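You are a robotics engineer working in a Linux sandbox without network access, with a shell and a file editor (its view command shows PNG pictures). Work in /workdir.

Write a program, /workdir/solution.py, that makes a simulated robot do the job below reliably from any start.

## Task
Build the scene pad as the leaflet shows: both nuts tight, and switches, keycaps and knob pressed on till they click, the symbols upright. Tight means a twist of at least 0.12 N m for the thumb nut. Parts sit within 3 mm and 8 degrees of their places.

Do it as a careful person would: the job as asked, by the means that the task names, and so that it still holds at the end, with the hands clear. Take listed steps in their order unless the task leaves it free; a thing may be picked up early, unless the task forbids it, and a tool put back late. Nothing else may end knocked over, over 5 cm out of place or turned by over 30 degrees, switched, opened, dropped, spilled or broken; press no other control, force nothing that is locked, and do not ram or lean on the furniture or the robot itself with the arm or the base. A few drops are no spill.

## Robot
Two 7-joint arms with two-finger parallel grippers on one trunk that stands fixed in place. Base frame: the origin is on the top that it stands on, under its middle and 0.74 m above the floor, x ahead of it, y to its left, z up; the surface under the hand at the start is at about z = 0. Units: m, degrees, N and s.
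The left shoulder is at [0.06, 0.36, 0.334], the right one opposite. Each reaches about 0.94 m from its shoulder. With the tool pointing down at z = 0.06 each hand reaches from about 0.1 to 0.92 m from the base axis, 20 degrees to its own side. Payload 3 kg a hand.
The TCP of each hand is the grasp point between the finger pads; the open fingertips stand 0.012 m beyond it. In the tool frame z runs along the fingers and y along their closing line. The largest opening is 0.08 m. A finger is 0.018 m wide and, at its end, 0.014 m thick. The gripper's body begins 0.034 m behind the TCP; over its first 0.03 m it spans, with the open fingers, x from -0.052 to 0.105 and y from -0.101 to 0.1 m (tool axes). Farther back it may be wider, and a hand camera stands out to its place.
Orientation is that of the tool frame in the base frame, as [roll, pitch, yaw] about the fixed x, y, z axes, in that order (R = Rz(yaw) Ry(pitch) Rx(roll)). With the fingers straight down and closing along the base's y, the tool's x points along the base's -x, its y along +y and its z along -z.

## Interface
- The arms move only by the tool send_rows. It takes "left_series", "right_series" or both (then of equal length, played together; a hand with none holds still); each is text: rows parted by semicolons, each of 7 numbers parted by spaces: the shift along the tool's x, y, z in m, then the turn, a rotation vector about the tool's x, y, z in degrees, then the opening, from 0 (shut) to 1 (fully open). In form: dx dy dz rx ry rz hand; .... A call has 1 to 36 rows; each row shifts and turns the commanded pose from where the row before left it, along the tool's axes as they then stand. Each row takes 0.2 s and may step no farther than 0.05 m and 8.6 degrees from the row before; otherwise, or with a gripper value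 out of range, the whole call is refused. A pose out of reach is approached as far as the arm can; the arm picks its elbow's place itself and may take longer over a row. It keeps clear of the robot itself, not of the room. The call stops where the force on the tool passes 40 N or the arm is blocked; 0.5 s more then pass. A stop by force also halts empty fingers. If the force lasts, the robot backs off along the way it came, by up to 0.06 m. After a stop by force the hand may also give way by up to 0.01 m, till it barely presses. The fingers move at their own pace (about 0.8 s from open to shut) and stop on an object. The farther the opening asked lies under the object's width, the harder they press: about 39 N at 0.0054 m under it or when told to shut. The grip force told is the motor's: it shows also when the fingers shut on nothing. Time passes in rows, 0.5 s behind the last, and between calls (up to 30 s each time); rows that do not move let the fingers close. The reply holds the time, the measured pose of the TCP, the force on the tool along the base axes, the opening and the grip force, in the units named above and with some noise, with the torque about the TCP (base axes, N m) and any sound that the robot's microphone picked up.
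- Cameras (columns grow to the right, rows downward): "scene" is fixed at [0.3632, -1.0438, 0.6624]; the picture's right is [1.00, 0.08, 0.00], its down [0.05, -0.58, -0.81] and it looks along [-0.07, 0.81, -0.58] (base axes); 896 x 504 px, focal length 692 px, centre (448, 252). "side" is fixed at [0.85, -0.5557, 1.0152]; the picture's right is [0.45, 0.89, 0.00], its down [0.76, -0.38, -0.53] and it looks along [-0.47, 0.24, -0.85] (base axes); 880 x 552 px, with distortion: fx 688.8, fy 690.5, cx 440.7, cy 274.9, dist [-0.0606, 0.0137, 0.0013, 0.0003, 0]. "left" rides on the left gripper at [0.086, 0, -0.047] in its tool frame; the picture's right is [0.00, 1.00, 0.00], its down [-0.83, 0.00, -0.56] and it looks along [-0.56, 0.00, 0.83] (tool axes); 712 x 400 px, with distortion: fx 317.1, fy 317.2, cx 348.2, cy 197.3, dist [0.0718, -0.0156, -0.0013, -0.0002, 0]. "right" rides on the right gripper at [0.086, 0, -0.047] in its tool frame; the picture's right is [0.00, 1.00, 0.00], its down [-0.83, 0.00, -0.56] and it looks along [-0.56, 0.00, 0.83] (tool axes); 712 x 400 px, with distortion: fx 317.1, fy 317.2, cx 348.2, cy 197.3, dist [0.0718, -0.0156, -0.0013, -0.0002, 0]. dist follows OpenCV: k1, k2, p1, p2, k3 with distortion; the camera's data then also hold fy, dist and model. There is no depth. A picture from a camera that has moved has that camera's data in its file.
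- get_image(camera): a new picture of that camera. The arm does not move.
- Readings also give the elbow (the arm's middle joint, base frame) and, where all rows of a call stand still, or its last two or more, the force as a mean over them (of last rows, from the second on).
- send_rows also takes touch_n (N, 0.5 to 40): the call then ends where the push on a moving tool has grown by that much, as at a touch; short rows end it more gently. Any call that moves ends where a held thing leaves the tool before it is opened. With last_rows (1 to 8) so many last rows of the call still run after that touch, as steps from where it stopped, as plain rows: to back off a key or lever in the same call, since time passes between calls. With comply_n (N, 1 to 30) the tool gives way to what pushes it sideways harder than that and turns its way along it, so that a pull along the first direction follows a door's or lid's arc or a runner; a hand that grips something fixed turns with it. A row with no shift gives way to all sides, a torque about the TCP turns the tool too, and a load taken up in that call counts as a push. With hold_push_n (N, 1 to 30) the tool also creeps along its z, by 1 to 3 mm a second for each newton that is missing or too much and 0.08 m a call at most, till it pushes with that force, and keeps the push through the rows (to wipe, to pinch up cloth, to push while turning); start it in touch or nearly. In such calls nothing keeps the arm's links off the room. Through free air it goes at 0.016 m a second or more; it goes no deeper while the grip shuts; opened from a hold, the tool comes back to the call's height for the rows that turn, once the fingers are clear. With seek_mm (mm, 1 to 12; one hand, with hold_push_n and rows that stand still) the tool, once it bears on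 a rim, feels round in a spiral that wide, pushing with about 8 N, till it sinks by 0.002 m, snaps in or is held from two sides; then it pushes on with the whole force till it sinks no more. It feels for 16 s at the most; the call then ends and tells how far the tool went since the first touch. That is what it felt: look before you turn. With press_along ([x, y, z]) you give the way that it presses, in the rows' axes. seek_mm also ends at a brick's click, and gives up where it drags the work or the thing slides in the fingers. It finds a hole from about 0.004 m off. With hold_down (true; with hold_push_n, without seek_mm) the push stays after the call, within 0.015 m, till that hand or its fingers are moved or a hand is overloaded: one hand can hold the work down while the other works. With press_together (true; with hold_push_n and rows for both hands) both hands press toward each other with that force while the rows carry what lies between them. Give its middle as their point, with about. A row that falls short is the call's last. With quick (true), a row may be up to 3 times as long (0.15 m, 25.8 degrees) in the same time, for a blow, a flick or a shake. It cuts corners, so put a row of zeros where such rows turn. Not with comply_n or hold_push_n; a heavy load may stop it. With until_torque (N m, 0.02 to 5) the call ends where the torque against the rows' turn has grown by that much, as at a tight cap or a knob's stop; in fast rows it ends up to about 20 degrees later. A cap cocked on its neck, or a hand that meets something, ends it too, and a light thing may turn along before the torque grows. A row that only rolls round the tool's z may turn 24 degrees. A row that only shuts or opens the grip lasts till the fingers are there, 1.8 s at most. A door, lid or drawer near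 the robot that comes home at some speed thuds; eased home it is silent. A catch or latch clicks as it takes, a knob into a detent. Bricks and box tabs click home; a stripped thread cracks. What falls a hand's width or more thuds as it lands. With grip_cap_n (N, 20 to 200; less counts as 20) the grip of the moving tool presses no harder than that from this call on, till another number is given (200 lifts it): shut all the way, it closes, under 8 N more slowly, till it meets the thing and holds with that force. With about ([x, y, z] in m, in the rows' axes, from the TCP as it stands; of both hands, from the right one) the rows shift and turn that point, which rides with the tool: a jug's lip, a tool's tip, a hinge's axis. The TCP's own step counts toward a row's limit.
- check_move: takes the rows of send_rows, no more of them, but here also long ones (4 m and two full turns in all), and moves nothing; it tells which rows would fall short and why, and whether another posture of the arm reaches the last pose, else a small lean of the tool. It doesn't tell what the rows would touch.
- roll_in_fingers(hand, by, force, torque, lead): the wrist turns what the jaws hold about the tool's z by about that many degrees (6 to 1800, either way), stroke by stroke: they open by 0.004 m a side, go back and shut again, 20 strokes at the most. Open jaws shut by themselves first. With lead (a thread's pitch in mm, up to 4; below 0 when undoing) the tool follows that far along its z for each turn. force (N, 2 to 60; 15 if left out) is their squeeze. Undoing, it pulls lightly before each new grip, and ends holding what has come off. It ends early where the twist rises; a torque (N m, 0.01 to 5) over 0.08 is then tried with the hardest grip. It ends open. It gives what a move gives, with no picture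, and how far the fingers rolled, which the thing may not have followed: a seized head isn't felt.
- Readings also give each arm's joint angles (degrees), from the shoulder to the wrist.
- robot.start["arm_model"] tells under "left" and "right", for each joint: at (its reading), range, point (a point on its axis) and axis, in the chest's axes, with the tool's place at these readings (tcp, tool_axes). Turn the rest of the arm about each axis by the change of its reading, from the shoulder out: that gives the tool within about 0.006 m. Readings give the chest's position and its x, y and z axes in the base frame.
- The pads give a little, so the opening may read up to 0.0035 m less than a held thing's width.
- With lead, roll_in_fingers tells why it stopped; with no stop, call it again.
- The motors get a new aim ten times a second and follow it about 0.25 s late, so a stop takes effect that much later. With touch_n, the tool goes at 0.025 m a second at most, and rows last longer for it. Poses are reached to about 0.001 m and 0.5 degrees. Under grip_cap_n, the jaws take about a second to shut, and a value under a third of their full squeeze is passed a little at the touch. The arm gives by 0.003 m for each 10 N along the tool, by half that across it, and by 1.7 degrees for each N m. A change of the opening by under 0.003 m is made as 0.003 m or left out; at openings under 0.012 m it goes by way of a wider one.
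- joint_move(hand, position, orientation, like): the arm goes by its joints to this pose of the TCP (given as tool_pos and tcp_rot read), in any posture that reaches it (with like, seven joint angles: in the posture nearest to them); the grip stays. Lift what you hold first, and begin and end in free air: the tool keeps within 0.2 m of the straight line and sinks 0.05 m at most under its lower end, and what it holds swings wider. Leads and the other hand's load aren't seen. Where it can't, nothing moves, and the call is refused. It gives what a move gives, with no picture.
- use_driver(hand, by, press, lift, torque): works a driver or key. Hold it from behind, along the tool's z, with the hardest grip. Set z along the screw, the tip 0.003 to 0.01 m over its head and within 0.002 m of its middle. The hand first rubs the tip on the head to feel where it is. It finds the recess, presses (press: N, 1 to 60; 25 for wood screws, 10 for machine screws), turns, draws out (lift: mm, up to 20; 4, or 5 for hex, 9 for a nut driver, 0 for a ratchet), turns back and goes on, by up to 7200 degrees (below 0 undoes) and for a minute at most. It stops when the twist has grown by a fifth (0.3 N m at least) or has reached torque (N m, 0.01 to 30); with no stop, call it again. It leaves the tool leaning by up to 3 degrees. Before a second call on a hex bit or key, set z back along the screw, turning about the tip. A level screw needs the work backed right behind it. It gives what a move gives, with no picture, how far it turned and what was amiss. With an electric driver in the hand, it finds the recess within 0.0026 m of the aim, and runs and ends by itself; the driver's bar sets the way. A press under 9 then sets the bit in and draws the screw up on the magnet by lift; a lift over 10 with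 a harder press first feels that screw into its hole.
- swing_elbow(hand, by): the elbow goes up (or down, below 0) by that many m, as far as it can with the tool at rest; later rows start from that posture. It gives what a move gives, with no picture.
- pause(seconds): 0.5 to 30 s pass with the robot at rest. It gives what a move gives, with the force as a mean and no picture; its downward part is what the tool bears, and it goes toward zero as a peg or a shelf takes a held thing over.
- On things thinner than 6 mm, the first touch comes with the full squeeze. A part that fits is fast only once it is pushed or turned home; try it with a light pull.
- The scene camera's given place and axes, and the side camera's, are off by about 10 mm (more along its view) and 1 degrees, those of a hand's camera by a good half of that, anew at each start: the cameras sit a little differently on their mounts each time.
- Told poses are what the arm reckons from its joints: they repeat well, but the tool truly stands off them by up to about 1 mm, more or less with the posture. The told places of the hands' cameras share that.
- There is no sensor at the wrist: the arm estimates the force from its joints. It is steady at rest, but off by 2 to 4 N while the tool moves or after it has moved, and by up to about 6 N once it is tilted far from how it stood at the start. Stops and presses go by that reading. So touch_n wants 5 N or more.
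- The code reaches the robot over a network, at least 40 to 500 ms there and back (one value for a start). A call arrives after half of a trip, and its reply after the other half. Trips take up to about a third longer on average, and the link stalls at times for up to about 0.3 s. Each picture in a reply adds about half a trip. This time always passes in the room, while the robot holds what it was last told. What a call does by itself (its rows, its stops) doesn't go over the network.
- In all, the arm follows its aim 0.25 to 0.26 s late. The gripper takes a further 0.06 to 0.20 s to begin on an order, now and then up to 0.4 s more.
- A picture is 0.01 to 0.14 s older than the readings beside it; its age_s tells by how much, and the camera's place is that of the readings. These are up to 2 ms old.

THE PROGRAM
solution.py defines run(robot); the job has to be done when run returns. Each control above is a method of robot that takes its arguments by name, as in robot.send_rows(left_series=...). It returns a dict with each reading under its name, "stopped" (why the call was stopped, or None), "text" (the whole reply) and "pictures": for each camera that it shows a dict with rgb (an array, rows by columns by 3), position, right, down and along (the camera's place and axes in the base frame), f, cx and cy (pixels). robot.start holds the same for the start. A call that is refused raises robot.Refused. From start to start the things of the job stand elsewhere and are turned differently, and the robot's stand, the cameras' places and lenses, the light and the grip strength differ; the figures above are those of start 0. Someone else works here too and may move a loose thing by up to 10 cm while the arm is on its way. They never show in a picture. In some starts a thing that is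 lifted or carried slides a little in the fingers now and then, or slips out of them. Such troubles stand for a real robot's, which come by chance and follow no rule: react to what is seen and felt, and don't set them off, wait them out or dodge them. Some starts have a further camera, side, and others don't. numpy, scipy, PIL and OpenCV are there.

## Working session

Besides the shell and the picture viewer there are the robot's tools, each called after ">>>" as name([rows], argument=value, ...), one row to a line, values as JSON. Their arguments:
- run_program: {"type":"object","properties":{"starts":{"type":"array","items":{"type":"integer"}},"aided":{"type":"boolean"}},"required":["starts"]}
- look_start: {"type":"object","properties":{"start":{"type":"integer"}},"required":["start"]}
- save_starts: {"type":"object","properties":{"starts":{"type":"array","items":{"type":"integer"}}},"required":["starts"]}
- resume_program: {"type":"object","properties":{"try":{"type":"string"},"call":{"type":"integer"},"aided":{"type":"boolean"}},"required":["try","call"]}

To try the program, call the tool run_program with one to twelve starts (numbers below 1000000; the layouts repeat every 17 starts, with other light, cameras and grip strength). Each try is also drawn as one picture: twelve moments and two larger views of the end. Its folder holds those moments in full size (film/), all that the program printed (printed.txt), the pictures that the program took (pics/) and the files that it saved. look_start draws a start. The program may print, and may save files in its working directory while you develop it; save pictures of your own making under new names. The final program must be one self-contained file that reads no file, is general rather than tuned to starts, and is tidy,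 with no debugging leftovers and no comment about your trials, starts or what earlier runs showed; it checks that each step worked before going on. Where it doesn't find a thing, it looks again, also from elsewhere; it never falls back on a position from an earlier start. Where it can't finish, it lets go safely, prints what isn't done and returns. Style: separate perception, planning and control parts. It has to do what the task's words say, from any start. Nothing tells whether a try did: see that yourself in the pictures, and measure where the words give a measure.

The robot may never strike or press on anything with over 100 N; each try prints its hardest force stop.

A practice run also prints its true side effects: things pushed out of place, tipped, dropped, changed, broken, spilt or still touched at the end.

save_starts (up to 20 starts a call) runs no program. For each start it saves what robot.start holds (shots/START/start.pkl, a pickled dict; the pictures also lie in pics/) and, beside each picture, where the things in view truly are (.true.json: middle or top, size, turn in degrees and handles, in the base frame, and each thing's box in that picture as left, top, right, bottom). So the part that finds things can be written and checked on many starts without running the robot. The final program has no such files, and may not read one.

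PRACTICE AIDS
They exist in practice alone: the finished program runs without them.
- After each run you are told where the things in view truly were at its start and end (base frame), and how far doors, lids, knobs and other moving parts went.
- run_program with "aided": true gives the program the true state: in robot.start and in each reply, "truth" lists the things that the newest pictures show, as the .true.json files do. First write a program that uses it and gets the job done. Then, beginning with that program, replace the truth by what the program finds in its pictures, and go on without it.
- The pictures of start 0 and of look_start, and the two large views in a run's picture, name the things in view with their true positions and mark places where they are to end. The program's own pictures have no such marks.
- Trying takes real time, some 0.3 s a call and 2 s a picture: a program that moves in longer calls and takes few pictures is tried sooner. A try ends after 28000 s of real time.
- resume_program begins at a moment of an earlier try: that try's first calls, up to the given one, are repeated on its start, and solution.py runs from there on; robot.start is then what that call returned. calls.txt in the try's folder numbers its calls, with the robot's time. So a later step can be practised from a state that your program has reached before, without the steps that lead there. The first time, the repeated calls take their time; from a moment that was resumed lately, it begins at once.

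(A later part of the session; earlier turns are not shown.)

```bash
cd /workdir; cat src/c_watch.py src/d_kin.py src/e_room.py
```

```text
PAD_BOX = np.array([176, 76, 16]) * MM
LOOK_ALIKES = {"nut": ["pause"], "pause": ["nut"], "knob": ["stop"], "stop": ["knob"], "switch": ["record"],
               "record": ["switch"]}


class Bench:
    """What is known about the table: the pad, the leaflet, the loose parts and the ground not yet searched."""

    def __init__(self, leaflet, pad):
        self.leaflet, self.pad = leaflet, pad
        self.mounted = []
        self.sheets = {"board": None, "plate": None}        # those that lie loose, with their poses once seen
        self.rest = None                                    # where the plate lay on its rails
        self.blobs = []
        self.suspect = None                                 # where something went missing
        self.search_anew()

    def search_anew(self):
        cells = ground((0, 0), 0.52, 0.04).reshape(-1, 3)
        cells = apply(self.pad, cells[(np.abs(cells[:, 1]) < 0.34) & (np.abs(cells[:, :2]) > (0.12, 0.07)).any(1)])
        x, y, _ = apply(inv(self.leaflet), cells).T
        self.unseen = cells[(np.abs(x) > LEAFLET_WIDTH / 2 + 0.03) | (y < -0.03)] * [1, 1, 0]

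    def note(self, view):
        """Replaces what was known by what the view shows, as far as it shows it well."""
        eye = place_of(view.camera)
        self.note_sheets(view)
        view = view.without(box_corners(self.pad, PAD_BOX), box_corners(self.pad, (0.155, 0.05, 0.04)))
        for pose in self.sheets.values():
            if pose is not None:
                view.hide(box_corners(pose, (*SHEET, PLATE_THICK), 2 * MM))

        def shown(places):
            around = np.reshape(places, (-1, 1, 3)) + square(36, z=8)
            near = (np.abs(around - eye)[..., :2] < min(1.5 * eye[2], 0.33)).all((1, 2))
            return near & view.plan(np.ones(view.hidden.shape, np.uint8), around).all(1)

        fresh = blobs(view)
        kept = []
        for old in self.blobs:
            twins = [k for k, new in enumerate(fresh) if norm(new.place - old.place) < 0.018]
            if twins and fresh[twins[0]].distance > 1.3 * old.distance:
                fresh[twins[0]] = old
            elif not twins and not shown(old.place)[0]:
                kept.append(old)
        self.blobs = kept + fresh
        if len(self.unseen):
            self.unseen = self.unseen[~shown(self.unseen)]

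    def note_sheets(self, view):
        eye = place_of(view.camera)
        for name in self.sheets:
            if eye[2] > 0.2:
                stencil = sheet_stencil(SHEET_COLOURS[name], 10)
                pose, score = best_match([view], stencil, eye, min(1.6 * eye[2], 0.7), 5 * MM, range(0, 180, 6))
                if score > 0.75:
                    self.sheets[name] = raised(pose, 8 * MM)

    def leads(self, kind):
        """Rough poses at which such a part may lie, the likeliest first."""
        if kind.name in SHEET_COLOURS:
            return [pose for pose in [self.sheets.get(kind.name)] if pose is not None]
        nearest_first = sorted(self.blobs, key=lambda blob: norm(blob.place - place_of(self.pad)))
        return [frame(blob.place) for name in [kind.name] + LOOK_ALIKES.get(kind.name, [])
                for blob in nearest_first if blob.name == name]

    def next_to_search(self):
        """The unseen place nearest to the suspect one, or else to the pad; it then counts as searched."""
        middle = place_of(self.pad) if self.suspect is None else self.suspect
        place = self.unseen[norm(self.unseen - middle, axis=1).argmin()]
        self.unseen = self.unseen[norm(self.unseen - place, axis=1) > 0.06]
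        return place

    def taken(self, kind, pose):
        self.blobs = [blob for blob in self.blobs if apart(frame(blob.place), pose) > 0.015]
        self.sheets.pop(kind.name, None)
        self.suspect = None
        if kind is PLATE and self.rest is None and pose[2, 3] > 8 * MM:
            self.rest = pose

    def laid_down(self, kind, pose):
        if kind.name in SHEET_COLOURS:
            self.sheets[kind.name] = pose
        else:
            self.blobs.append(Blob(place_of(pose) * [1, 1, 0], kind.name, 0.2))

    def dropped(self, kind, place):
        """A part fell near this place: the search starts there."""
        if kind.name in SHEET_COLOURS:
            self.sheets[kind.name] = None
        self.search_anew()
        self.suspect = place * [1, 1, 0]

    def clutter(self, but=None):
        """Balls that stand for what lies on the table, without the part at the given pose."""
        balls = [(*blob.place[:2], 0.006, 0.0125) for blob in self.blobs
                 if but is None or norm(blob.place[:2] - but[:2, 3]) > 0.015]
        balls += [(*apply(self.pad, (*pin, 0.031)), 0.006) for pin in STUDS + [SHAFT] * bool(self.mounted)]
        balls += [(*apply(self.pad @ seat.pose, (0, 0, seat.kind.size[2] - 0.007)), 0.0105) for seat in self.mounted[2:]]
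        slabs = [(self.pad, PAD_BOX, 0.003)] + [(self.pad, SHEET, PLATE_Z - 0.01)] * (len(self.mounted) >= 2)
        slabs += [(pose, SHEET, 0.0) for pose in self.sheets.values()
                  if pose is not None and (but is None or apart(pose, but) > 0.03)]
        for pose, size, height in slabs:
            places = np.meshgrid(*(np.linspace(-0.5, 0.5, count) * (side - 0.018) for side, count in zip(size, (12, 4))))
            balls += [(*apply(pose, (x, y, height)), 0.01) for x, y in zip(*map(np.ravel, places))]
        if self.rest is not None:
            balls += [(*apply(self.rest, (x, y, -0.006)), 0.007) for x in (-0.045, 0.045)
                      for y in np.arange(-0.135, 0.04, 0.01)]
        return np.array(balls)

    @property
    def top(self):
        """The edges and the stencil of the pad as far as it is built."""
        if len(self.mounted) >= 2:
            return partial(built_edges, self.mounted), sheet_stencil("orange", PLATE_Z / MM)
        if self.mounted:
            return covered_base_edges, sheet_stencil("green", DECK_Z / MM)
        return base_edges, BASE_STENCIL

    def track_pad(self, views, wide=False):
        """Measures the pad anew, since it slides easily. Tells whether it was found."""
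        edges, stencil = self.top
        guess = level(*place_of(self.pad), yaw_of(self.pad))
        if wide:
            yaws = yaw_of(guess) + np.arange(-60, 61, 4)
            guess = best_match(views, stencil, place_of(guess), 0.25, 3 * MM, yaws)[0]
        for reaches, needed in (((5, 3, 2, 1.5), 0.7), ((20, 15, 10, 7, 5, 3, 2, 1.5), 0.5)):
            sighting = settle(edges, views, guess, (4 * MM, 4 * MM, 1.5 * MM, 0.3, 0.3, 3), reaches)
            if sighting.support > needed and sighting.count > 24:
                self.pad = sighting.pose
                return True
        return False


# ======================================================================================================
# Planning: the arms' kinematics and the room around them
# ======================================================================================================

def beads(start, end, radius, count):
    return [(*point, radius) for point in np.linspace(start, end, count)]


SHOULDER = np.array([0.06, -0.36, 0.334])                   # of the right arm; the left is its mirror image
UPPER_ARM, FOREARM = np.array([0.0825, 0, 0.316]), np.array([-0.0825, 0, 0.384])
WRIST_OFFSET, WRIST_TO_TCP = 0.088, 0.207
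MIRROR = np.diag([1.0, -1, 1, 1])

# Balls (x, y, z, radius) that fill each link, in the frame of the joint that moves it.
LINK_BALLS = [np.array(balls) for balls in (
    beads((0, 0, -0.19), (0, 0, -0.13), 0.056, 3) + beads((0, -0.02, -0.09), (0, -0.07, 0), 0.057, 3),
    beads((0, 0, 0), (0, 0.07, 0), 0.057, 3) + beads((0, 0.03, 0.07), (0, 0, 0.18), 0.057, 3),
    beads((0, 0, 0.22), (0.0825, 0.055, 0.316), 0.056, 4),
    beads((0, 0, 0), (0, -0.055, 0), 0.055, 2) + beads((-0.04, -0.03, 0.05), (-0.0825, 0, 0.11), 0.056, 2),
    beads((0, 0, -0.24), (0, 0.015, -0.19), 0.055, 2) + beads((0, 0.055, -0.15), (0, 0.09, -0.06), 0.032, 4)
    + [(0, 0.08, 0, 0.05), (0, 0.045, 0, 0.05)],
    [(0, 0, 0, 0.048), (-0.044, 0, -0.005, 0.045)] + beads((-0.088, 0, -0.035), (-0.088, 0, 0.03), 0.046, 3),
)]
HAND_BALLS = np.array(
    beads((0, -0.08, -0.055), (0, 0.08, -0.055), 0.025, 7) + beads((0, -0.075, -0.08), (0, 0.075, -0.08), 0.028, 6)
    + beads((0, -0.075, -0.125), (0, 0.075, -0.125), 0.022, 2) + beads((0, 0, -0.115), (0, 0, -0.15), 0.045, 2)
    + beads((-0.046, -0.012, -0.051), (-0.046, 0.012, -0.051), 0.008, 2) + [(-0.034, 0, -0.066, 0.019)]
    + [(0.06, 0, -0.08, 0.012), (0.092, 0, -0.06, 0.022)]
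    + beads((0.099, -0.015, -0.04), (0.099, 0.015, -0.04), 0.007, 2)
    + beads((0, -0.025, -0.022), (0, 0.025, -0.022), 0.014, 3) + beads((0, -0.018, 0), (0, 0.018, 0), 0.012, 3))
FINGER_BALLS = 6                                            # the last of the hand's
FOOT_BALLS = np.array(
    beads((0, 0, 0.02), (0, 0, 0.1), 0.066, 3) + beads((-0.05, 0, 0.05), (-0.09, 0, 0.045), 0.07, 2)
    + beads((0, -0.075, 0), (-0.135, -0.05, 0), 0.02, 6) + beads((0, 0.075, 0), (-0.135, 0.05, 0), 0.02, 6)
) + [*SHOULDER[:2], 0, 0]
MAST_BALLS = np.array(
    beads((0, 0, 0.005), (0, 0, 0.04), 0.052, 2) + beads((0.04, 0, 0.085), (-0.11, 0, 0.085), 0.032, 6)
    + beads((-0.005, 0, 0.11), (-0.17, 0, 0.85), 0.027, 22) + [(-0.17, 0, 0.85, 0.15)])
NO_LOAD = np.zeros((0, 4))
PERCH = np.array([47.0, -20, 0, 70, 0, 152, 0])             # high over the shoulder; the camera overlooks the table
FIRST_BALL = np.cumsum([0] + [len(balls) for balls in LINK_BALLS + [HAND_BALLS]])


class Chain:
    """Forward and closed-form inverse kinematics of one arm, for many postures at once."""

    def __init__(self, side, ranges):
        self.mirror = MIRROR if side == "left" else np.eye(4)
        self.low, self.high = np.array(ranges, float).T
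        self.foot = FOOT_BALLS * np.diag(self.mirror)

    def _links(self, q):
        steps = (frame(SHOULDER) @ turn("z", q[..., 0]), turn("y", q[..., 1]), turn("z", q[..., 2]),
                 frame(UPPER_ARM) @ turn("y", q[..., 3]), frame(FOREARM) @ turn("z", q[..., 4]),
                 turn("y", q[..., 5]), shift(-WRIST_OFFSET, 0, WRIST_TO_TCP) @ turn("z", q[..., 6]))
        return list(itertools.accumulate(steps, np.matmul))

    def tool(self, q):
        return self.mirror @ self._links(np.asarray(q, float))[-1] @ self.mirror

    def balls(self, q, load=NO_LOAD):
        """The balls of the links, the hand and its load, in that order: postures x balls x 4."""
        links = self._links(np.atleast_2d(q))
        sets = LINK_BALLS + [np.r_[HAND_BALLS, load * np.diag(self.mirror)]]
        middles = np.concatenate([balls[:, :3] @ link[:, :3, :3].transpose(0, 2, 1) + link[:, None, :3, 3]
                                  for link, balls in zip(links, sets)], 1)
        radii = np.broadcast_to(np.concatenate(sets)[:, 3:], middles.shape[:2] + (1,))
        return np.concatenate([middles, radii], 2) * np.diag(self.mirror)

    def slack(self, q):
        """Degrees to the nearest end of any joint's range."""
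        return np.minimum(q - self.low, self.high - q).min(-1)

    def postures(self, pose, step=4.0):
        """All postures that reach the pose, sampled along the last joint."""
        q7 = np.tile(np.arange(self.low[6], self.high[6], step), 4)
        wrist_way, shoulder_way = np.repeat([[1, 1, -1, -1], [1, -1, 1, -1]], len(q7) // 4, axis=1)
        wrist = self.mirror @ pose @ self.mirror @ turn("z", -q7) @ shift(WRIST_OFFSET, 0, -WRIST_TO_TCP)
        back = np.einsum("nji,nj->ni", wrist[:, :3, :3], SHOULDER - wrist[:, :3, 3])
        upper, fore = norm(UPPER_ARM), norm(FOREARM)
        with np.errstate(invalid="ignore"):
            bend = np.arccos(((back ** 2).sum(1) - upper ** 2 - fore ** 2) / (2 * upper * fore))
            q4 = np.degrees(bend + np.arccos(UPPER_ARM @ FOREARM / (upper * fore)))
            wanted = -FOREARM - turn("y", -q4)[:, :3, :3] @ UPPER_ARM
            swing = np.arccos(wanted[:, 2] / np.hypot(back[:, 0], back[:, 2]))
        q6 = np.degrees(wrist_way * swing - np.arctan2(back[:, 0], back[:, 2]))
        seen = np.einsum("nij,nj->ni", turn("y", q6)[:, :3, :3], back)
        q5 = np.degrees(np.arctan2(0, wanted[:, 0]) - np.arctan2(seen[:, 1], seen[:, 0]))
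        r = wrist @ turn("y", -q6) @ turn("z", -q5) @ turn("y", -q4)
        q1 = np.degrees(np.arctan2(shoulder_way * r[:, 1, 2], shoulder_way * r[:, 0, 2]))
        q2 = np.degrees(shoulder_way * np.arccos(np.clip(r[:, 2, 2], -1, 1)))
        q3 = np.degrees(np.arctan2(shoulder_way * r[:, 2, 1], -shoulder_way * r[:, 2, 0]))
        q = np.c_[wrap(q1), q2, wrap(q3), q4, wrap(q5), wrap(q6 - 90) + 90, q7]
        return q[self.slack(q) > 0]

    def follow(self, q, pose):
        """The posture that small joint steps reach from q when the tool is led to the pose."""
        q = np.array(q, float)
        for _ in range(25):
            tools = self.tool(q + np.r_[np.zeros((1, 7)), 0.01 * np.eye(7)])
            misses = inv(tools) @ pose
            misses = np.c_[misses[:, :3, 3] / 0.004, Rotation.from_matrix(misses[:, :3, :3]).as_rotvec(degrees=True)]
            if norm(misses[0]) < 0.02:
                return q
            slope = (misses[0] - misses[1:]).T / 0.01
            for _ in range(2):
                step = slope.T @ np.linalg.solve(slope @ slope.T + 1e-3 * np.eye(6), misses[0])
                slope = slope * np.where(step > 0, q < self.high - 3, q > self.low + 3)
            q = np.clip(q + step * min(1.0, 8 / (np.abs(step).max() + 1e-9)), self.low + 2, self.high - 2)
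        return None


def ball_gaps(balls, others):
    """Smallest gap for each posture between its balls and the others, which stand still or move with it."""
    if others.ndim == 2:
        distances = cdist(balls[..., :3].reshape(-1, 3), others[:, :3]).reshape(*balls.shape[:2], -1)
    else:
        distances = norm(balls[:, :, None, :3] - others[:, None, :, :3], axis=-1)
    return (distances - balls[:, :, None, 3] - others[..., None, :, 3]).min((1, 2))


TRAVEL_FLOOR = 0.055
BERTH = 0.035                                               # the robot keeps its hands that far from itself
ELBOW_ROOM = 0.17                                           # what any arm needs round its shoulder to turn
JOINT_WEIGHTS = np.array([1, 1.5, 1, 1, 0.7, 0.7, 0.2])


class Room:
    """Where the arms may go.

    At first they stay high and over the ground that the robot covered at the start. Once the leaflet is found,
    they keep off it and in front of its back, where a wall may be.
    """

    def __init__(self, arms):
        self.arms, self.leaflet, self.clutter = arms, None, None
        self.at_start = np.r_[self.robot_balls(), [[*SHOULDER * (1, way, 1), ELBOW_ROOM] for way in (1, -1)]]
        self.fence = self._fence(turn("z", np.arange(0, 360, 10.0))[:, :3, 0], 0.02)

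    def _fence(self, normals, slack):
        return np.c_[normals, (self.at_start[:, :3] @ normals.T + self.at_start[:, 3:]).max(0) + slack]

    def robot_balls(self, without=None):
        """The mast and the arms. Once the room is furnished, the arm that doesn't work waits on its perch."""
        resting = without is not None and self.leaflet is not None
        return np.concatenate([MAST_BALLS] + [np.r_[arm.chain.foot, arm.chain.balls(PERCH if resting else arm.q)[0]]
                                              for arm in self.arms if arm is not without])

    def in_the_way(self, arm, q):
        """The balls of the robot that can hide the table from this arm's camera."""
        return np.r_[self.robot_balls(without=arm), arm.chain.foot, arm.chain.balls(q)[0, :FIRST_BALL[6]]]

    def furnish(self, leaflet, backward):
        corners = leaflet_corners(leaflet)
        self.leaflet = ConvexHull(corners).equations
        self.fence = self._fence(backward[None], 0.0)
        self.fence[0, 3] = max(self.fence[0, 3], (corners @ backward).max() - 0.02)

    def clearance(self, arm, q, load=NO_LOAD, at_work=False):
        """For each posture, the smallest gap that is left beyond the margins; below zero it isn't safe.

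        The arm travels high over the clutter and well away from the robot; at work it may come close to both.
        """
        balls = arm.chain.balls(q, load)
        middles, radii, heights = balls[..., :3], balls[..., 3], balls[..., 2] - balls[..., 3]
        _, shoulder, _, elbow, forearm, wrist, hand, held = FIRST_BALL
        other, berth = self.robot_balls(without=arm), BERTH + (0.0 if at_work else 0.006)
        gaps = [((self.fence[:, 3] - middles @ self.fence[:, :3].T).min(2) - radii).min(1),
                ball_gaps(balls[:, shoulder:], other[:len(MAST_BALLS)]) - (0.0 if at_work else 0.012),
                ball_gaps(balls[:, shoulder:], other[len(MAST_BALLS):]) - berth,
                ball_gaps(balls[:, forearm:], arm.chain.foot) - berth,
                ball_gaps(balls[:, forearm + 2:], balls[:, :shoulder]) - berth,
                ball_gaps(balls[:, wrist:], balls[:, shoulder:elbow - 2]) - berth * 0.7,
                ball_gaps(balls[:, hand:], balls[:, elbow:wrist - 2]),
                heights[:, shoulder:hand].min(1) - TRAVEL_FLOOR]
        if self.leaflet is not None:
            gaps.append(((middles @ self.leaflet[:, :3].T + self.leaflet[:, 3]).max(2) - radii).min(1) - 0.015)
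        if not at_work:
            gaps.append(heights[:, forearm:].min(1) - (LEAFLET_HEIGHT + 0.03 if self.leaflet is None else TRAVEL_FLOOR))
        elif self.clutter is not None:
            body = slice(hand, held - FINGER_BALLS)
            gaps += [heights[:, body].min(1) - 0.002, ball_gaps(balls[:, body], self.clutter) - 0.002]
        return np.min(gaps, 0)

    def awkwardness(self, arm, q, load=NO_LOAD, at_work=False):
        """A cost for each posture: infinite if it isn't safe, low with the elbow up, a straight wrist and room."""
        q = np.atleast_2d(q)
        clearance, slack = self.clearance(arm, q, load, at_work), arm.chain.slack(q)
        cost = (0.3 * np.abs(q[:, 2]) + 0.4 * np.maximum(0, np.abs(q[:, 4]) - 45) + np.maximum(0, q[:, 3] - 160)
                + 3 * np.maximum(0, 8 - slack) + 2000 * np.maximum(0, 0.012 - clearance))
        return np.where((clearance > 0) & (slack > 1.5), cost, np.inf)

    def posture(self, arm, hover, work=None, load=NO_LOAD):
        """The best posture to travel to at the hovering pose, from which the tool can go on to work; and its cost."""
        above, below = arm.chain.postures(hover), arm.chain.postures(hover if work is None else work)
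        if not len(above) or not len(below):
            return None, np.inf
        costs = self.awkwardness(arm, above, load)
        if work is not None:
            leaps = cdist(above, below, "chebyshev")
            onward = self.awkwardness(arm, below, load, True) + np.where(leaps < 60, np.maximum(0, leaps - 25), np.inf)
            costs = np.maximum(costs, onward.min(1))
        costs += 0.04 * np.abs(above - arm.q).sum(1)
        return (above[costs.argmin()], costs.min()) if np.isfinite(costs.min()) else (None, np.inf)

    def has_room(self, tool):
        """Whether any hand could work at this pose, whatever its arm's posture."""
        body = np.c_[apply(tool, HAND_BALLS[:, :3]), HAND_BALLS[:, 3]][None, :-FINGER_BALLS]
        return min(ball_gaps(body, MAST_BALLS)[0], *(ball_gaps(body, arm.chain.foot)[0] - BERTH for arm in self.arms),
                   ball_gaps(body, self.clutter)[0]) > 0

    def straight_way(self, arm, goal, load):
        """Tool poses that lead gently along a straight line to the goal posture; None if the arm can't follow it."""
        tools = arm.chain.tool(np.linspace(arm.q, goal, 30))
        start, end = tools[[0, -1]]
        yaw = np.diff(np.unwrap([yaw_of(tool) for tool in tools], period=360)).sum()
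        lean = [frame(rotation=pose[:3, :3]) for pose in (start, turn("z", -yaw) @ end)]
        count = int(max(norm(place_of(end) - place_of(start)) / 0.024, (abs(yaw) + norm(untwist(inv(lean[0]) @ lean[1]))) / 8))
        poses = [frame(place_of(start) + share * (place_of(end) - place_of(start))) @ turn("z", share * yaw) @ blend(*lean, share)
                 for share in np.linspace(0, 1, count + 2)]
        postures = [arm.q]
        for pose in poses[1:]:
            postures.append(arm.chain.follow(postures[-1], pose))
            if postures[-1] is None:
                return None
        self.clutter = None
        if (self.clearance(arm, np.array(postures[1:]), load, True) > 0).all() and np.abs(postures[-1] - goal).max() < 70:
            return poses

    def routes(self, arm, goal, load, dice):
        """Yields lists of postures that lead to the goal along free, straight joint paths, shortest first."""
        start = arm.q
        needed = min(0.0, self.clearance(arm, start, load)[0] - 2 * MM)

        def free(a, b):
            postures = np.linspace(a, b, int(np.abs(b - a).max() / 2.5) + 2)
            least = np.minimum(0, needed + np.abs(postures - start).max(1) * 0.5 * MM)
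            return all((self.clearance(arm, postures[::stride], load) >= least[::stride]).all()
                       for stride in (6, 1))

        def length(*way):
            return sum(norm((b - a) * JOINT_WEIGHTS) for a, b in zip(way, way[1:]))

        if free(start, goal):
            yield [goal]
        vias = start + dice.uniform(0, 1, (500, 1)) * (goal - start)
        vias += dice.normal(size=vias.shape) * dice.uniform(5, 40, (500, 1))
        vias = vias[(arm.chain.slack(vias) > 4) & (self.clearance(arm, vias, load) > 5 * MM)]
        from_start, to_goal = [], []
        for via in sorted(vias, key=lambda via: length(start, via, goal))[:150]:
            ends = free(start, via), free(via, goal)
            if all(ends):
                yield [via, goal]
            elif any(ends):
                (from_start if ends[0] else to_goal).append(via)
        for a, b in sorted(itertools.product(from_start, to_goal), key=lambda pair: length(start, *pair, goal))[:300]:
            if free(a, b):
                yield [a, b, goal]


def legs(chain, start, end):
    """Splits a straight joint path till the tool keeps near the straight line, and not far under it, on each leg."""
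    places = chain.tool(np.linspace(start, end, 9))[:, :3, 3]
    astray = norm(places - np.linspace(places[0], places[-1], 9), axis=1).max()
    if astray < 0.14 and places[:, 2].min() > places[[0, -1], 2].min() - 0.035:
        return [end]
    middle = (start + end) / 2
    return legs(chain, start, middle) + legs(chain, middle, end)
```

```bash
cd /workdir; cat src/f_grasp.py src/g_hand.py
```

```text
# ------------------------------------------------------------------------------------------------------
# Where to look from, and how to take and set down a part
# ------------------------------------------------------------------------------------------------------

MOUNT = frame((0.086, 0, -0.047), Rotation.from_euler("xyz", (-34.2, 0, 90), degrees=True).as_matrix())
TIPS_TO_TOOL = DOWN @ shift(z=-FINGERTIP)
EASY = 90                                                   # a plan that costs less needs no alternative
HOVER = 0.085                                               # height of the TCP over a place of work


def finger_corners(gap):
    """Corners of the two fingers in the tool frame."""
    profile = ((0, FINGERTIP), (0.0145, FINGERTIP), (0.028, -0.03), (0, -0.035))
    return [np.array([(x, way * (gap / 2 + y), z) for x in (-0.0095, 0.0095) for y, z in profile]) for way in (1, -1)]


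def looking(point, yaw, lean, distance):
    """The tool pose from which the camera sees the point in its middle, leaning from the vertical toward the yaw."""
    camera = level(*point, yaw) @ DOWN @ turn("y", 34.2 - lean) @ frame(rotation=MOUNT[:3, :3]) @ shift(z=-distance)
    return camera @ inv(MOUNT)


def hovering(kind, tool):
    """The pose, back along the fingers, at which the hand travels to and from a place of work."""
    height = HOVER + 0.01 * (kind is BOARD or kind is PLATE) + 0.08 * max(0.0, -tool[2, 0])
    return tool @ shift(z=(height - tool[2, 3]) / min(tool[2, 2], -0.5))


def tips_of(tool):
    return apply(tool, (0, 0, FINGERTIP))


def lowest_tip(tool):
    return apply(tool, [(x, 0, FINGERTIP) for x in (-0.009, 0.009)])[:, 2].min()


def opening_for(kind, grip=np.eye(4)):
    """The opening that leaves room round the part, which may lie nearer to one finger."""
    return min(FULL_OPENING, kind.width + 0.012 + (0 if kind.name in SHEET_COLOURS else 2 * abs(inv(grip)[1, 3])))


def load_of(kind, held):
    """Balls for a part that has this pose in the tool frame; small parts vanish between the fingers."""
    if kind.name not in SHEET_COLOURS:
        return NO_LOAD
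    places = [(x, y, 0) for x in np.linspace(-0.07, 0.07, 8) for y in (-0.019, 0.019)]
    return np.c_[apply(held, places), np.full(len(places), 0.014)]


def fingers_clear(tool, opening, clutter):
    """Whether the open fingers can come straight down to this pose."""
    tips = tool @ shift(z=FINGERTIP)
    x, y, z = apply(inv(level(*place_of(tips), yaw_of(tips))), clutter[:, :3]).T
    lean = 0.016 * abs(tool[2, 0])
    gaps = np.hypot(np.maximum(np.abs(x) - 0.009 - lean, 0), np.maximum(np.abs(y) - opening / 2 - 0.016, 0))
    return bool(((gaps > clutter[:, 3]) | (z + clutter[:, 3] < -0.3 * MM) | (z - clutter[:, 3] > 0.03)).all())


def leaning_grips(kind, tilts, short, sweep):
    """Grips with the hand leaning back, the fingers that far short of the part's middle, and the part that far
    to one side, from where the closing finger sweeps it in."""
    if kind.name in SHEET_COLOURS:
        return [raised(grip, 0.009 * abs(np.sin(np.radians(tilt)))) @ turn("y", tilt) @ TIPS_TO_TOOL
                for grip in kind.grips for tilt in tilts if not short and not sweep]
    skews = (0, 15) if kind.turns == 12 else (0, -12, 12) if short else (0, -22, 22)
    yaws = range(0, 360, 3) if sweep else [yaw_of(grip) + skew for grip in kind.grips for skew in skews]
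    tools = [turn("z", yaw) @ shift(np.sign(tilt) * short, side) @ turn("y", tilt) @ TIPS_TO_TOOL
             for yaw in yaws for tilt in tilts for side in {-sweep, sweep}]
    return [raised(tool, 0.7 * MM - lowest_tip(tool)) for tool in tools]


# The leaning grips, the surest first: the tilts, how far short the fingers stay and how far they sweep.
LAST_RESORTS = [((0,), 0, 0), ((-12, 15), 0, 0), ((-19, 28), 0, 0), ((-6, -12), 5 * MM, 0), ((-25, 40), 0, 0),
                ((-6, -19, -25), 4 * MM, 0), ((-25,), 0, 26 * MM), ((-6, -12, -19), 8 * MM, 0),
                ((-25,), 4 * MM, 26 * MM), ((-25,), 7 * MM, 26 * MM)]

# How to move a part: the arm, the tool's pose on the part, and the part's pose at its goal.
Plan = namedtuple("Plan", "cost arm grip goal")


class Planner:
    def __init__(self, room, bench):
        self.room, self.bench = room, bench

    def outlook(self, arms, point, distance, yaws=range(0, 360, 45), leans=(18, 34.2, 48)):
        """The arm and posture that see the point most easily, or None. Earlier arms are preferred."""
        self.room.clutter = self.bench.clutter()
        options = []
        for rank, arm in enumerate(arms):
            for yaw, lean in itertools.product(yaws, leans):
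                tool = looking(point, yaw, lean, distance)
                q, cost = self.room.posture(arm, tool)
                if q is not None and self._sees(arm, q, point):
                    options.append((cost + 25 * rank + 0.4 * abs(lean - 30), arm, q))
            if options and min(option[0] for option in options) < 30:
                break
        return min(options, key=lambda option: option[0])[1:] if options else None

    def _sees(self, arm, q, point):
        line = np.linspace(place_of(arm.chain.tool(q) @ MOUNT), point, 20)
        on_leaflet = ((line @ self.room.leaflet[:, :3].T + self.room.leaflet[:, 3]).max(1) < 0.01).any()
        return not on_leaflet and ball_gaps(np.c_[line, np.zeros(20)][None], self.room.in_the_way(arm, q))[0] > 0.012

    def calibration_postures(self, arm):
        """Over the base: one posture with the hand rolled all round, and two off to the sides."""
        self.room.clutter = None

        def over(x, height):
            options = [self.room.posture(arm, self.bench.pad @ level(x, 0, height, yaw) @ DOWN) for yaw in range(0, 360, 45)]
            return min(options, key=lambda option: option[1])[0]

        middle = over(0, 0.13)
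        rolled = [] if middle is None else [np.r_[middle[:6], roll] for roll in (85, 0, -85, -170)]
        postures = rolled + [q for q in (over(-0.06, 0.19), over(0.06, 0.19)) if q is not None]
        return [q for q in postures if self.room.clearance(arm, q)[0] > 0]

    def easiest(self, arm, tools):
        return min(tools, key=lambda tool: self._reach(arm, None, tool))

    def _reach(self, arm, kind, tool, load=NO_LOAD):
        return self.room.posture(arm, hovering(kind, tool), tool, load)[1]

    def _takes(self, arms, kind, part, grips):
        """Plans, as yet without a goal, for each way to take the part."""
        self.room.clutter = self.bench.clutter(but=part)
        obstacles = np.concatenate([self.room.clutter, MAST_BALLS] + [arm.chain.foot for arm in arms])
        grips = [grip for grip in grips if self.room.has_room(part @ grip)
                 and fingers_clear(part @ grip, opening_for(kind, grip), obstacles)]
        plans = []
        for (rank, arm), grip in itertools.product(enumerate(arms), grips[::1 + len(grips) // 40]):
            skew = 0 if kind.turns == 12 else min(25, abs(wrap(yaw_of(grip), 90)))
            plans.append(Plan(self._reach(arm, kind, part @ grip) + 12 * rank + skew, arm, grip, None))
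        return sorted((plan for plan in plans if np.isfinite(plan.cost)), key=lambda plan: plan.cost)

    def _deliveries(self, kind, takes, goals, fits, weight=1):
        known, plans = {}, []
        for take, goal in itertools.product(takes, goals):
            tool = goal @ take.grip
            key = (take.arm.side, *np.round(tool[:3].ravel(), 3))
            if key not in known:
                known[key] = self._reach(take.arm, kind, tool, load_of(kind, inv(take.grip))) if fits(tool) else np.inf
            plans.append(take._replace(cost=take.cost + weight * known[key], goal=goal))
        return sorted((plan for plan in plans if np.isfinite(plan.cost)), key=lambda plan: plan.cost)

    def to_seat(self, arms, part, seat):
        """Plans that take the part straight to its seat, with the goal in the pad's frame."""
        kind, pad = seat.kind, self.bench.pad
        takes = self._takes(arms, kind, part, [grip @ TIPS_TO_TOOL for grip in kind.grips])
        self.room.clutter = None
        goals = [pad @ seat.pose @ turn("z", 360 * k / kind.turns) for k in range(kind.turns)]
        between_rows = kind.name not in ("board", "plate", "nut")
        plans = self._deliveries(kind, takes, goals, lambda tool: not between_rows or abs(tool[:3, 1] @ pad[:3, 1]) > 0.99, 2)
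        return [plan._replace(goal=inv(pad) @ plan.goal) for plan in plans]

    def at_seat(self, arms, seat):
        """The easiest way to take hold of a part that stands in its seat."""
        self.room.clutter = None
        grips = [seat.kind.grips[0] @ turn("z", yaw) @ TIPS_TO_TOOL for yaw in (0, 180)]
        plans = [Plan(self._reach(arm, seat.kind, self.bench.pad @ seat.pose @ grip) + 12 * rank, arm, grip, seat.pose)
                 for (rank, arm), grip in itertools.product(enumerate(arms), grips)]
        return min(plans, key=lambda plan: plan.cost)

    def free_spots(self, kind, but=None):
        """Places of bare table near the pad that both arms reach easily, the best first."""
        spots = apply(self.bench.pad, ground((0, 0), 0.24, 0.02).reshape(-1, 3) * [1, 0.75, 1])
        spots = spots[(spots @ self.room.leaflet[:, :3].T + self.room.leaflet[:, 3]).max(1) > 0.06]
        clutter = self.bench.clutter(but)
        room = (cdist(spots[:, :2], clutter[:, :2]) - clutter[:, 3]).min(1) - norm(kind.size[:2]) / 2
        reaches = cdist(spots[:, :2], [SHOULDER[:2], SHOULDER[:2] * (1, -1)])
        strain = np.abs(reaches - np.clip(reaches, 0.36, 0.66)).sum(1) + np.maximum(0, 0.25 - norm(spots, axis=1))
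        merit = 4 * np.minimum(room, 0.035) - strain - 0.15 * norm(spots - place_of(self.bench.pad), axis=1)
        return spots[np.argsort(-merit)[:min(6, (room > 0.01).sum())]] * [1, 1, 0]

    def aside(self, kind, takes, part=None):
        """Plans that bring a part, taken in one of these ways, to a free spot."""
        self.room.clutter = self.bench.clutter(but=part)
        for spot in self.free_spots(kind, part) if takes else []:
            goals = [level(*spot, yaw_of(self.bench.pad) + yaw) for yaw in range(0, 360, 90)]
            plans = self._deliveries(kind, takes, goals, lambda tool: fingers_clear(tool, opening_for(kind), self.room.clutter))
            if plans:
                return plans
        return []

    def out_of_corner(self, arms, kind, part):
        """Plans that move a part which is hard to get at to a free spot, with the hand leaning if need be."""
        plans = []
        for rank, resort in enumerate(LAST_RESORTS):
            takes = self._takes(arms, kind, part, leaning_grips(kind, *resort))
            plans += [plan._replace(cost=plan.cost + 4 * rank) for plan in self.aside(kind, takes[:4], part)]
            if any(plan.cost < EASY + 4 * rank for plan in plans):
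                break
        return sorted(plans, key=lambda plan: plan.cost)


# ======================================================================================================
# Control
# ======================================================================================================

class Setback(Exception):
    """Something didn't work this time; the job looks again and goes on from what it sees."""


class NoWay(Setback):
    """An arm can't get to where it is wanted."""


class Dropped(Setback):
    """A part slipped out of the fingers."""

    def __init__(self, kind, place):
        super().__init__(f"the {kind.name} slipped out of the fingers")
        self.kind, self.place = kind, place


class Link:
    """The calls to the robot, its newest readings and the clicks that it has heard."""

    def __init__(self, robot):
        self.robot, self.readings, self.clicks = robot, robot.start, 0

    def call(self, name, **arguments):
        reply = getattr(self.robot, name)(**arguments)
        if "time_s" in reply:
            self.readings = reply
        self.clicks += any(sound in str(reply.get("heard", "")) for sound in ("snap", "click"))
        return reply


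STILL = np.zeros(6)
STIFFNESS = np.array([6500, 6500, 3300])                    # N a metre, of the arm with the tool pointing down


def steps_between(start, end, stride):
    gap = untwist(inv(start) @ end)
    count = max(1, int(np.ceil(max(norm(gap[:3]) / stride, norm(gap[3:]) / 8) - 1e-6)))
    poses = [blend(start, end, k / count) for k in range(count + 1)]
    return [untwist(inv(a) @ b) for a, b in zip(poses, poses[1:])]


class Arm:
    """One arm with its gripper and camera. Its poses are those that follow from the camera's told place."""

    def __init__(self, link, side):
        self.link, self.side = link, side
        self.chain = Chain(side, link.readings["arm_model"][side]["range"])
        self.camera_fix = np.eye(4)
        self.reading_fix = np.eye(4)
        self.aim, self.opening = self.pose, FULL_OPENING
        self.kind = self.held = None                        # what the fingers hold, and its pose in the tool frame
        self.held_gap, self.held_well = 0.0, True
        self.idle_force = np.zeros(3)
        self.table_z = 0.0                                  # as the fingertips last felt it

    def read(self, name):
        return np.array(self.link.readings[f"{self.side}_{name}"], float)

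    @property
    def q(self):
        return self.read("joint angles")

    @property
    def gap(self):
        return float(self.read("finger_gap"))

    @property
    def pose(self):
        turned = Rotation.from_euler("xyz", self.read("tcp_rot"), degrees=True)
        return self.reading_fix @ frame(self.read("tool_pos"), turned.as_matrix())

    @property
    def load(self):
        return NO_LOAD if self.kind is None else load_of(self.kind, self.held)

    def look(self):
        view = View(self.link.call("get_image", camera=self.side)["pictures"][self.side], self.camera_fix)
        view.tool = view.told @ inv(MOUNT)
        self.reading_fix = view.tool @ inv(self.pose) @ self.reading_fix
        for finger in finger_corners(self.gap):
            view.hide(apply(view.tool, finger))
        return view

    def play(self, steps, **options):
        """Runs the steps as rows. Tells whether they ran to their end; if not, the aim is where the tool got."""
        for first in range(0, len(steps), 36):
            batch = steps[first:first + 36]
            rows = "; ".join(" ".join(f"{value:.6f}" for value in (*step, self.opening / FULL_OPENING)) for step in batch)
            reply = self.link.call("send_rows", **{f"{self.side}_series": rows}, **options)
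            ran = not reply["stopped"] and "out of reach" not in reply["text"]
            self.aim = reduce(np.matmul, map(twist, batch), self.aim) if ran else self.pose
            self.check_hold()
            if not ran:
                return False
        return True

    def check_hold(self):
        """Notices when the fingers close further on what they hold, and raises if they shut on nothing."""
        if self.kind and self.gap < self.held_gap - 1.5 * MM:
            self.link.call("pause", seconds=0.6)
            self.held_gap = self.gap
            if self.gap < 1.5 * MM:
                kind, self.kind = self.kind, None
                raise Dropped(kind, place_of(self.pose))

    def move(self, target, stride=0.04):
        if not self.play(steps_between(self.aim, target, stride) + [STILL]):
            if norm(place_of(self.pose) - place_of(target)) > 6 * MM:
                raise Setback(f"the {self.side} hand was stopped on its way")

    def rise(self, height, stride=0.04):
        self.move(raised(self.aim, height), stride)

    def steer(self, target, tolerance=0.25 * MM, lever=0.03):
        """Comes down on the target again and again, till the joints' friction leaves the fingertips on it."""
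        for attempt in range(6):
            miss = untwist(inv(self.pose) @ target)
            astray = norm((tips_of(target) - tips_of(self.pose))[:2]) + lever * np.radians(abs(miss[5]))
            if astray < tolerance * (1 + 0.15 * attempt) and abs(miss[2]) < 1.5 * MM and norm(miss[3:5]) < 0.9:
                return
            aim = self.aim @ twist(miss * (0.7 if attempt else 1.0))
            above = raised(aim, 4 * MM)
            if not self.play(steps_between(self.aim, above, 0.02) + [STILL] + steps_between(above, aim, 2 * MM) + [STILL]):
                raise Setback(f"the {self.side} hand was stopped while lining up")

    def touch(self, height):
        """Sinks slowly till the TCP is at that height or something bears it, and tells whether something does.

        The force is only an estimate, so a touch counts when the next try gets no farther.
        """
        start, self.idle_force = self.aim, self.read("force")
        for _ in range(8):
            before = self.pose[2, 3]
            ran = self.play(steps_between(self.aim, raised(self.aim, min(0.0, height - before)), 1.2 * MM) + [STILL], touch_n=5)
            if ran and self.pose[2, 3] < height + 1.5 * MM:
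                return False
            borne = raised(start, self.pose[2, 3] - start[2, 3])
            if ran:
                self.move(borne)
            self.aim = borne
            if before - self.pose[2, 3] < 0.5 * MM:
                break
        return True

    def press(self, force, depth):
        """After a touch, pushes down till it clicks or the force or the depth is reached, and lets up again.

        The hand gives way to the side as it goes, since the arm's spring would otherwise push aslant.
        """
        start, top, clicks = self.aim, self.pose[2, 3], self.link.clicks
        for _ in range(30):
            excess = self.read("force") - self.idle_force - (0, 0, force)
            if excess[2] > -1.5 or top - self.pose[2, 3] > depth or self.link.clicks > clicks:
                break
            step = np.clip(excess / STIFFNESS, np.array([-0.7, -0.7, -1.3]) * MM, np.array([0.7, 0.7, -0.5]) * MM)
            if not self.play(steps_between(self.aim, frame(step) @ self.aim, 2 * MM) + [STILL] * 2):
                break
        self.move(raised(start, self.pose[2, 3] - start[2, 3]), 4 * MM)

    def grip(self, opening):
        self.opening = opening
        self.play([STILL], grip_cap_n=40)

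    def screw(self, degrees, pitch, torque):
        """Turns what is between the fingers, stroke by stroke. Tells why it stopped early, if it did."""
        reply = self.link.call("roll_in_fingers", hand=self.side, by=degrees, lead=pitch / MM, torque=torque, force=40)
        self.aim, self.opening = self.pose, self.gap
        return reply["stopped"] or ""

    def swing(self, q):
        """Goes by the joints to a posture, in shorter legs if need be; tells whether the robot took the orders."""
        target, start = self.chain.tool(q), self.q
        angles = Rotation.from_matrix(target[:3, :3]).as_euler("xyz", degrees=True)
        try:
            reply = self.link.call("joint_move", hand=self.side, position=place_of(target).tolist(),
                                   orientation=angles.tolist(), like=np.asarray(q, float).tolist())
        except self.link.robot.Refused:
            return np.abs(q - start).max() > 40 and self.swing((start + q) / 2) and self.swing(q)
        if reply["stopped"]:
            self.aim = self.pose
            self.check_hold()
            raise Setback(f"the {self.side} arm was stopped on its way")
        self.aim = self.reading_fix @ target
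        self.check_hold()
        return True

    def travel(self, room, goal, dice):
        """Goes to a posture along a free route; a part is carried low and gently where that can be done."""
        way = room.straight_way(self, goal, self.load) if self.kind else None
        if way and self.play([untwist(inv(a) @ b) for a, b in zip(way, way[1:])] + [STILL]):
            if np.abs(goal - self.q).max() < 25 or self.swing(goal):
                return
        for _ in range(3):
            start = self.q
            if np.abs(goal - start).max() < 1:
                return
            for route in itertools.islice(room.routes(self, goal, self.load, dice), 8):
                way = [start] + route
                if all(self.swing(q) for a, b in zip(way, way[1:]) for q in legs(self.chain, a, b)):
                    return
                if np.abs(self.q - start).max() > 1:
                    break
        raise NoWay(f"the {self.side} arm found no way")
```

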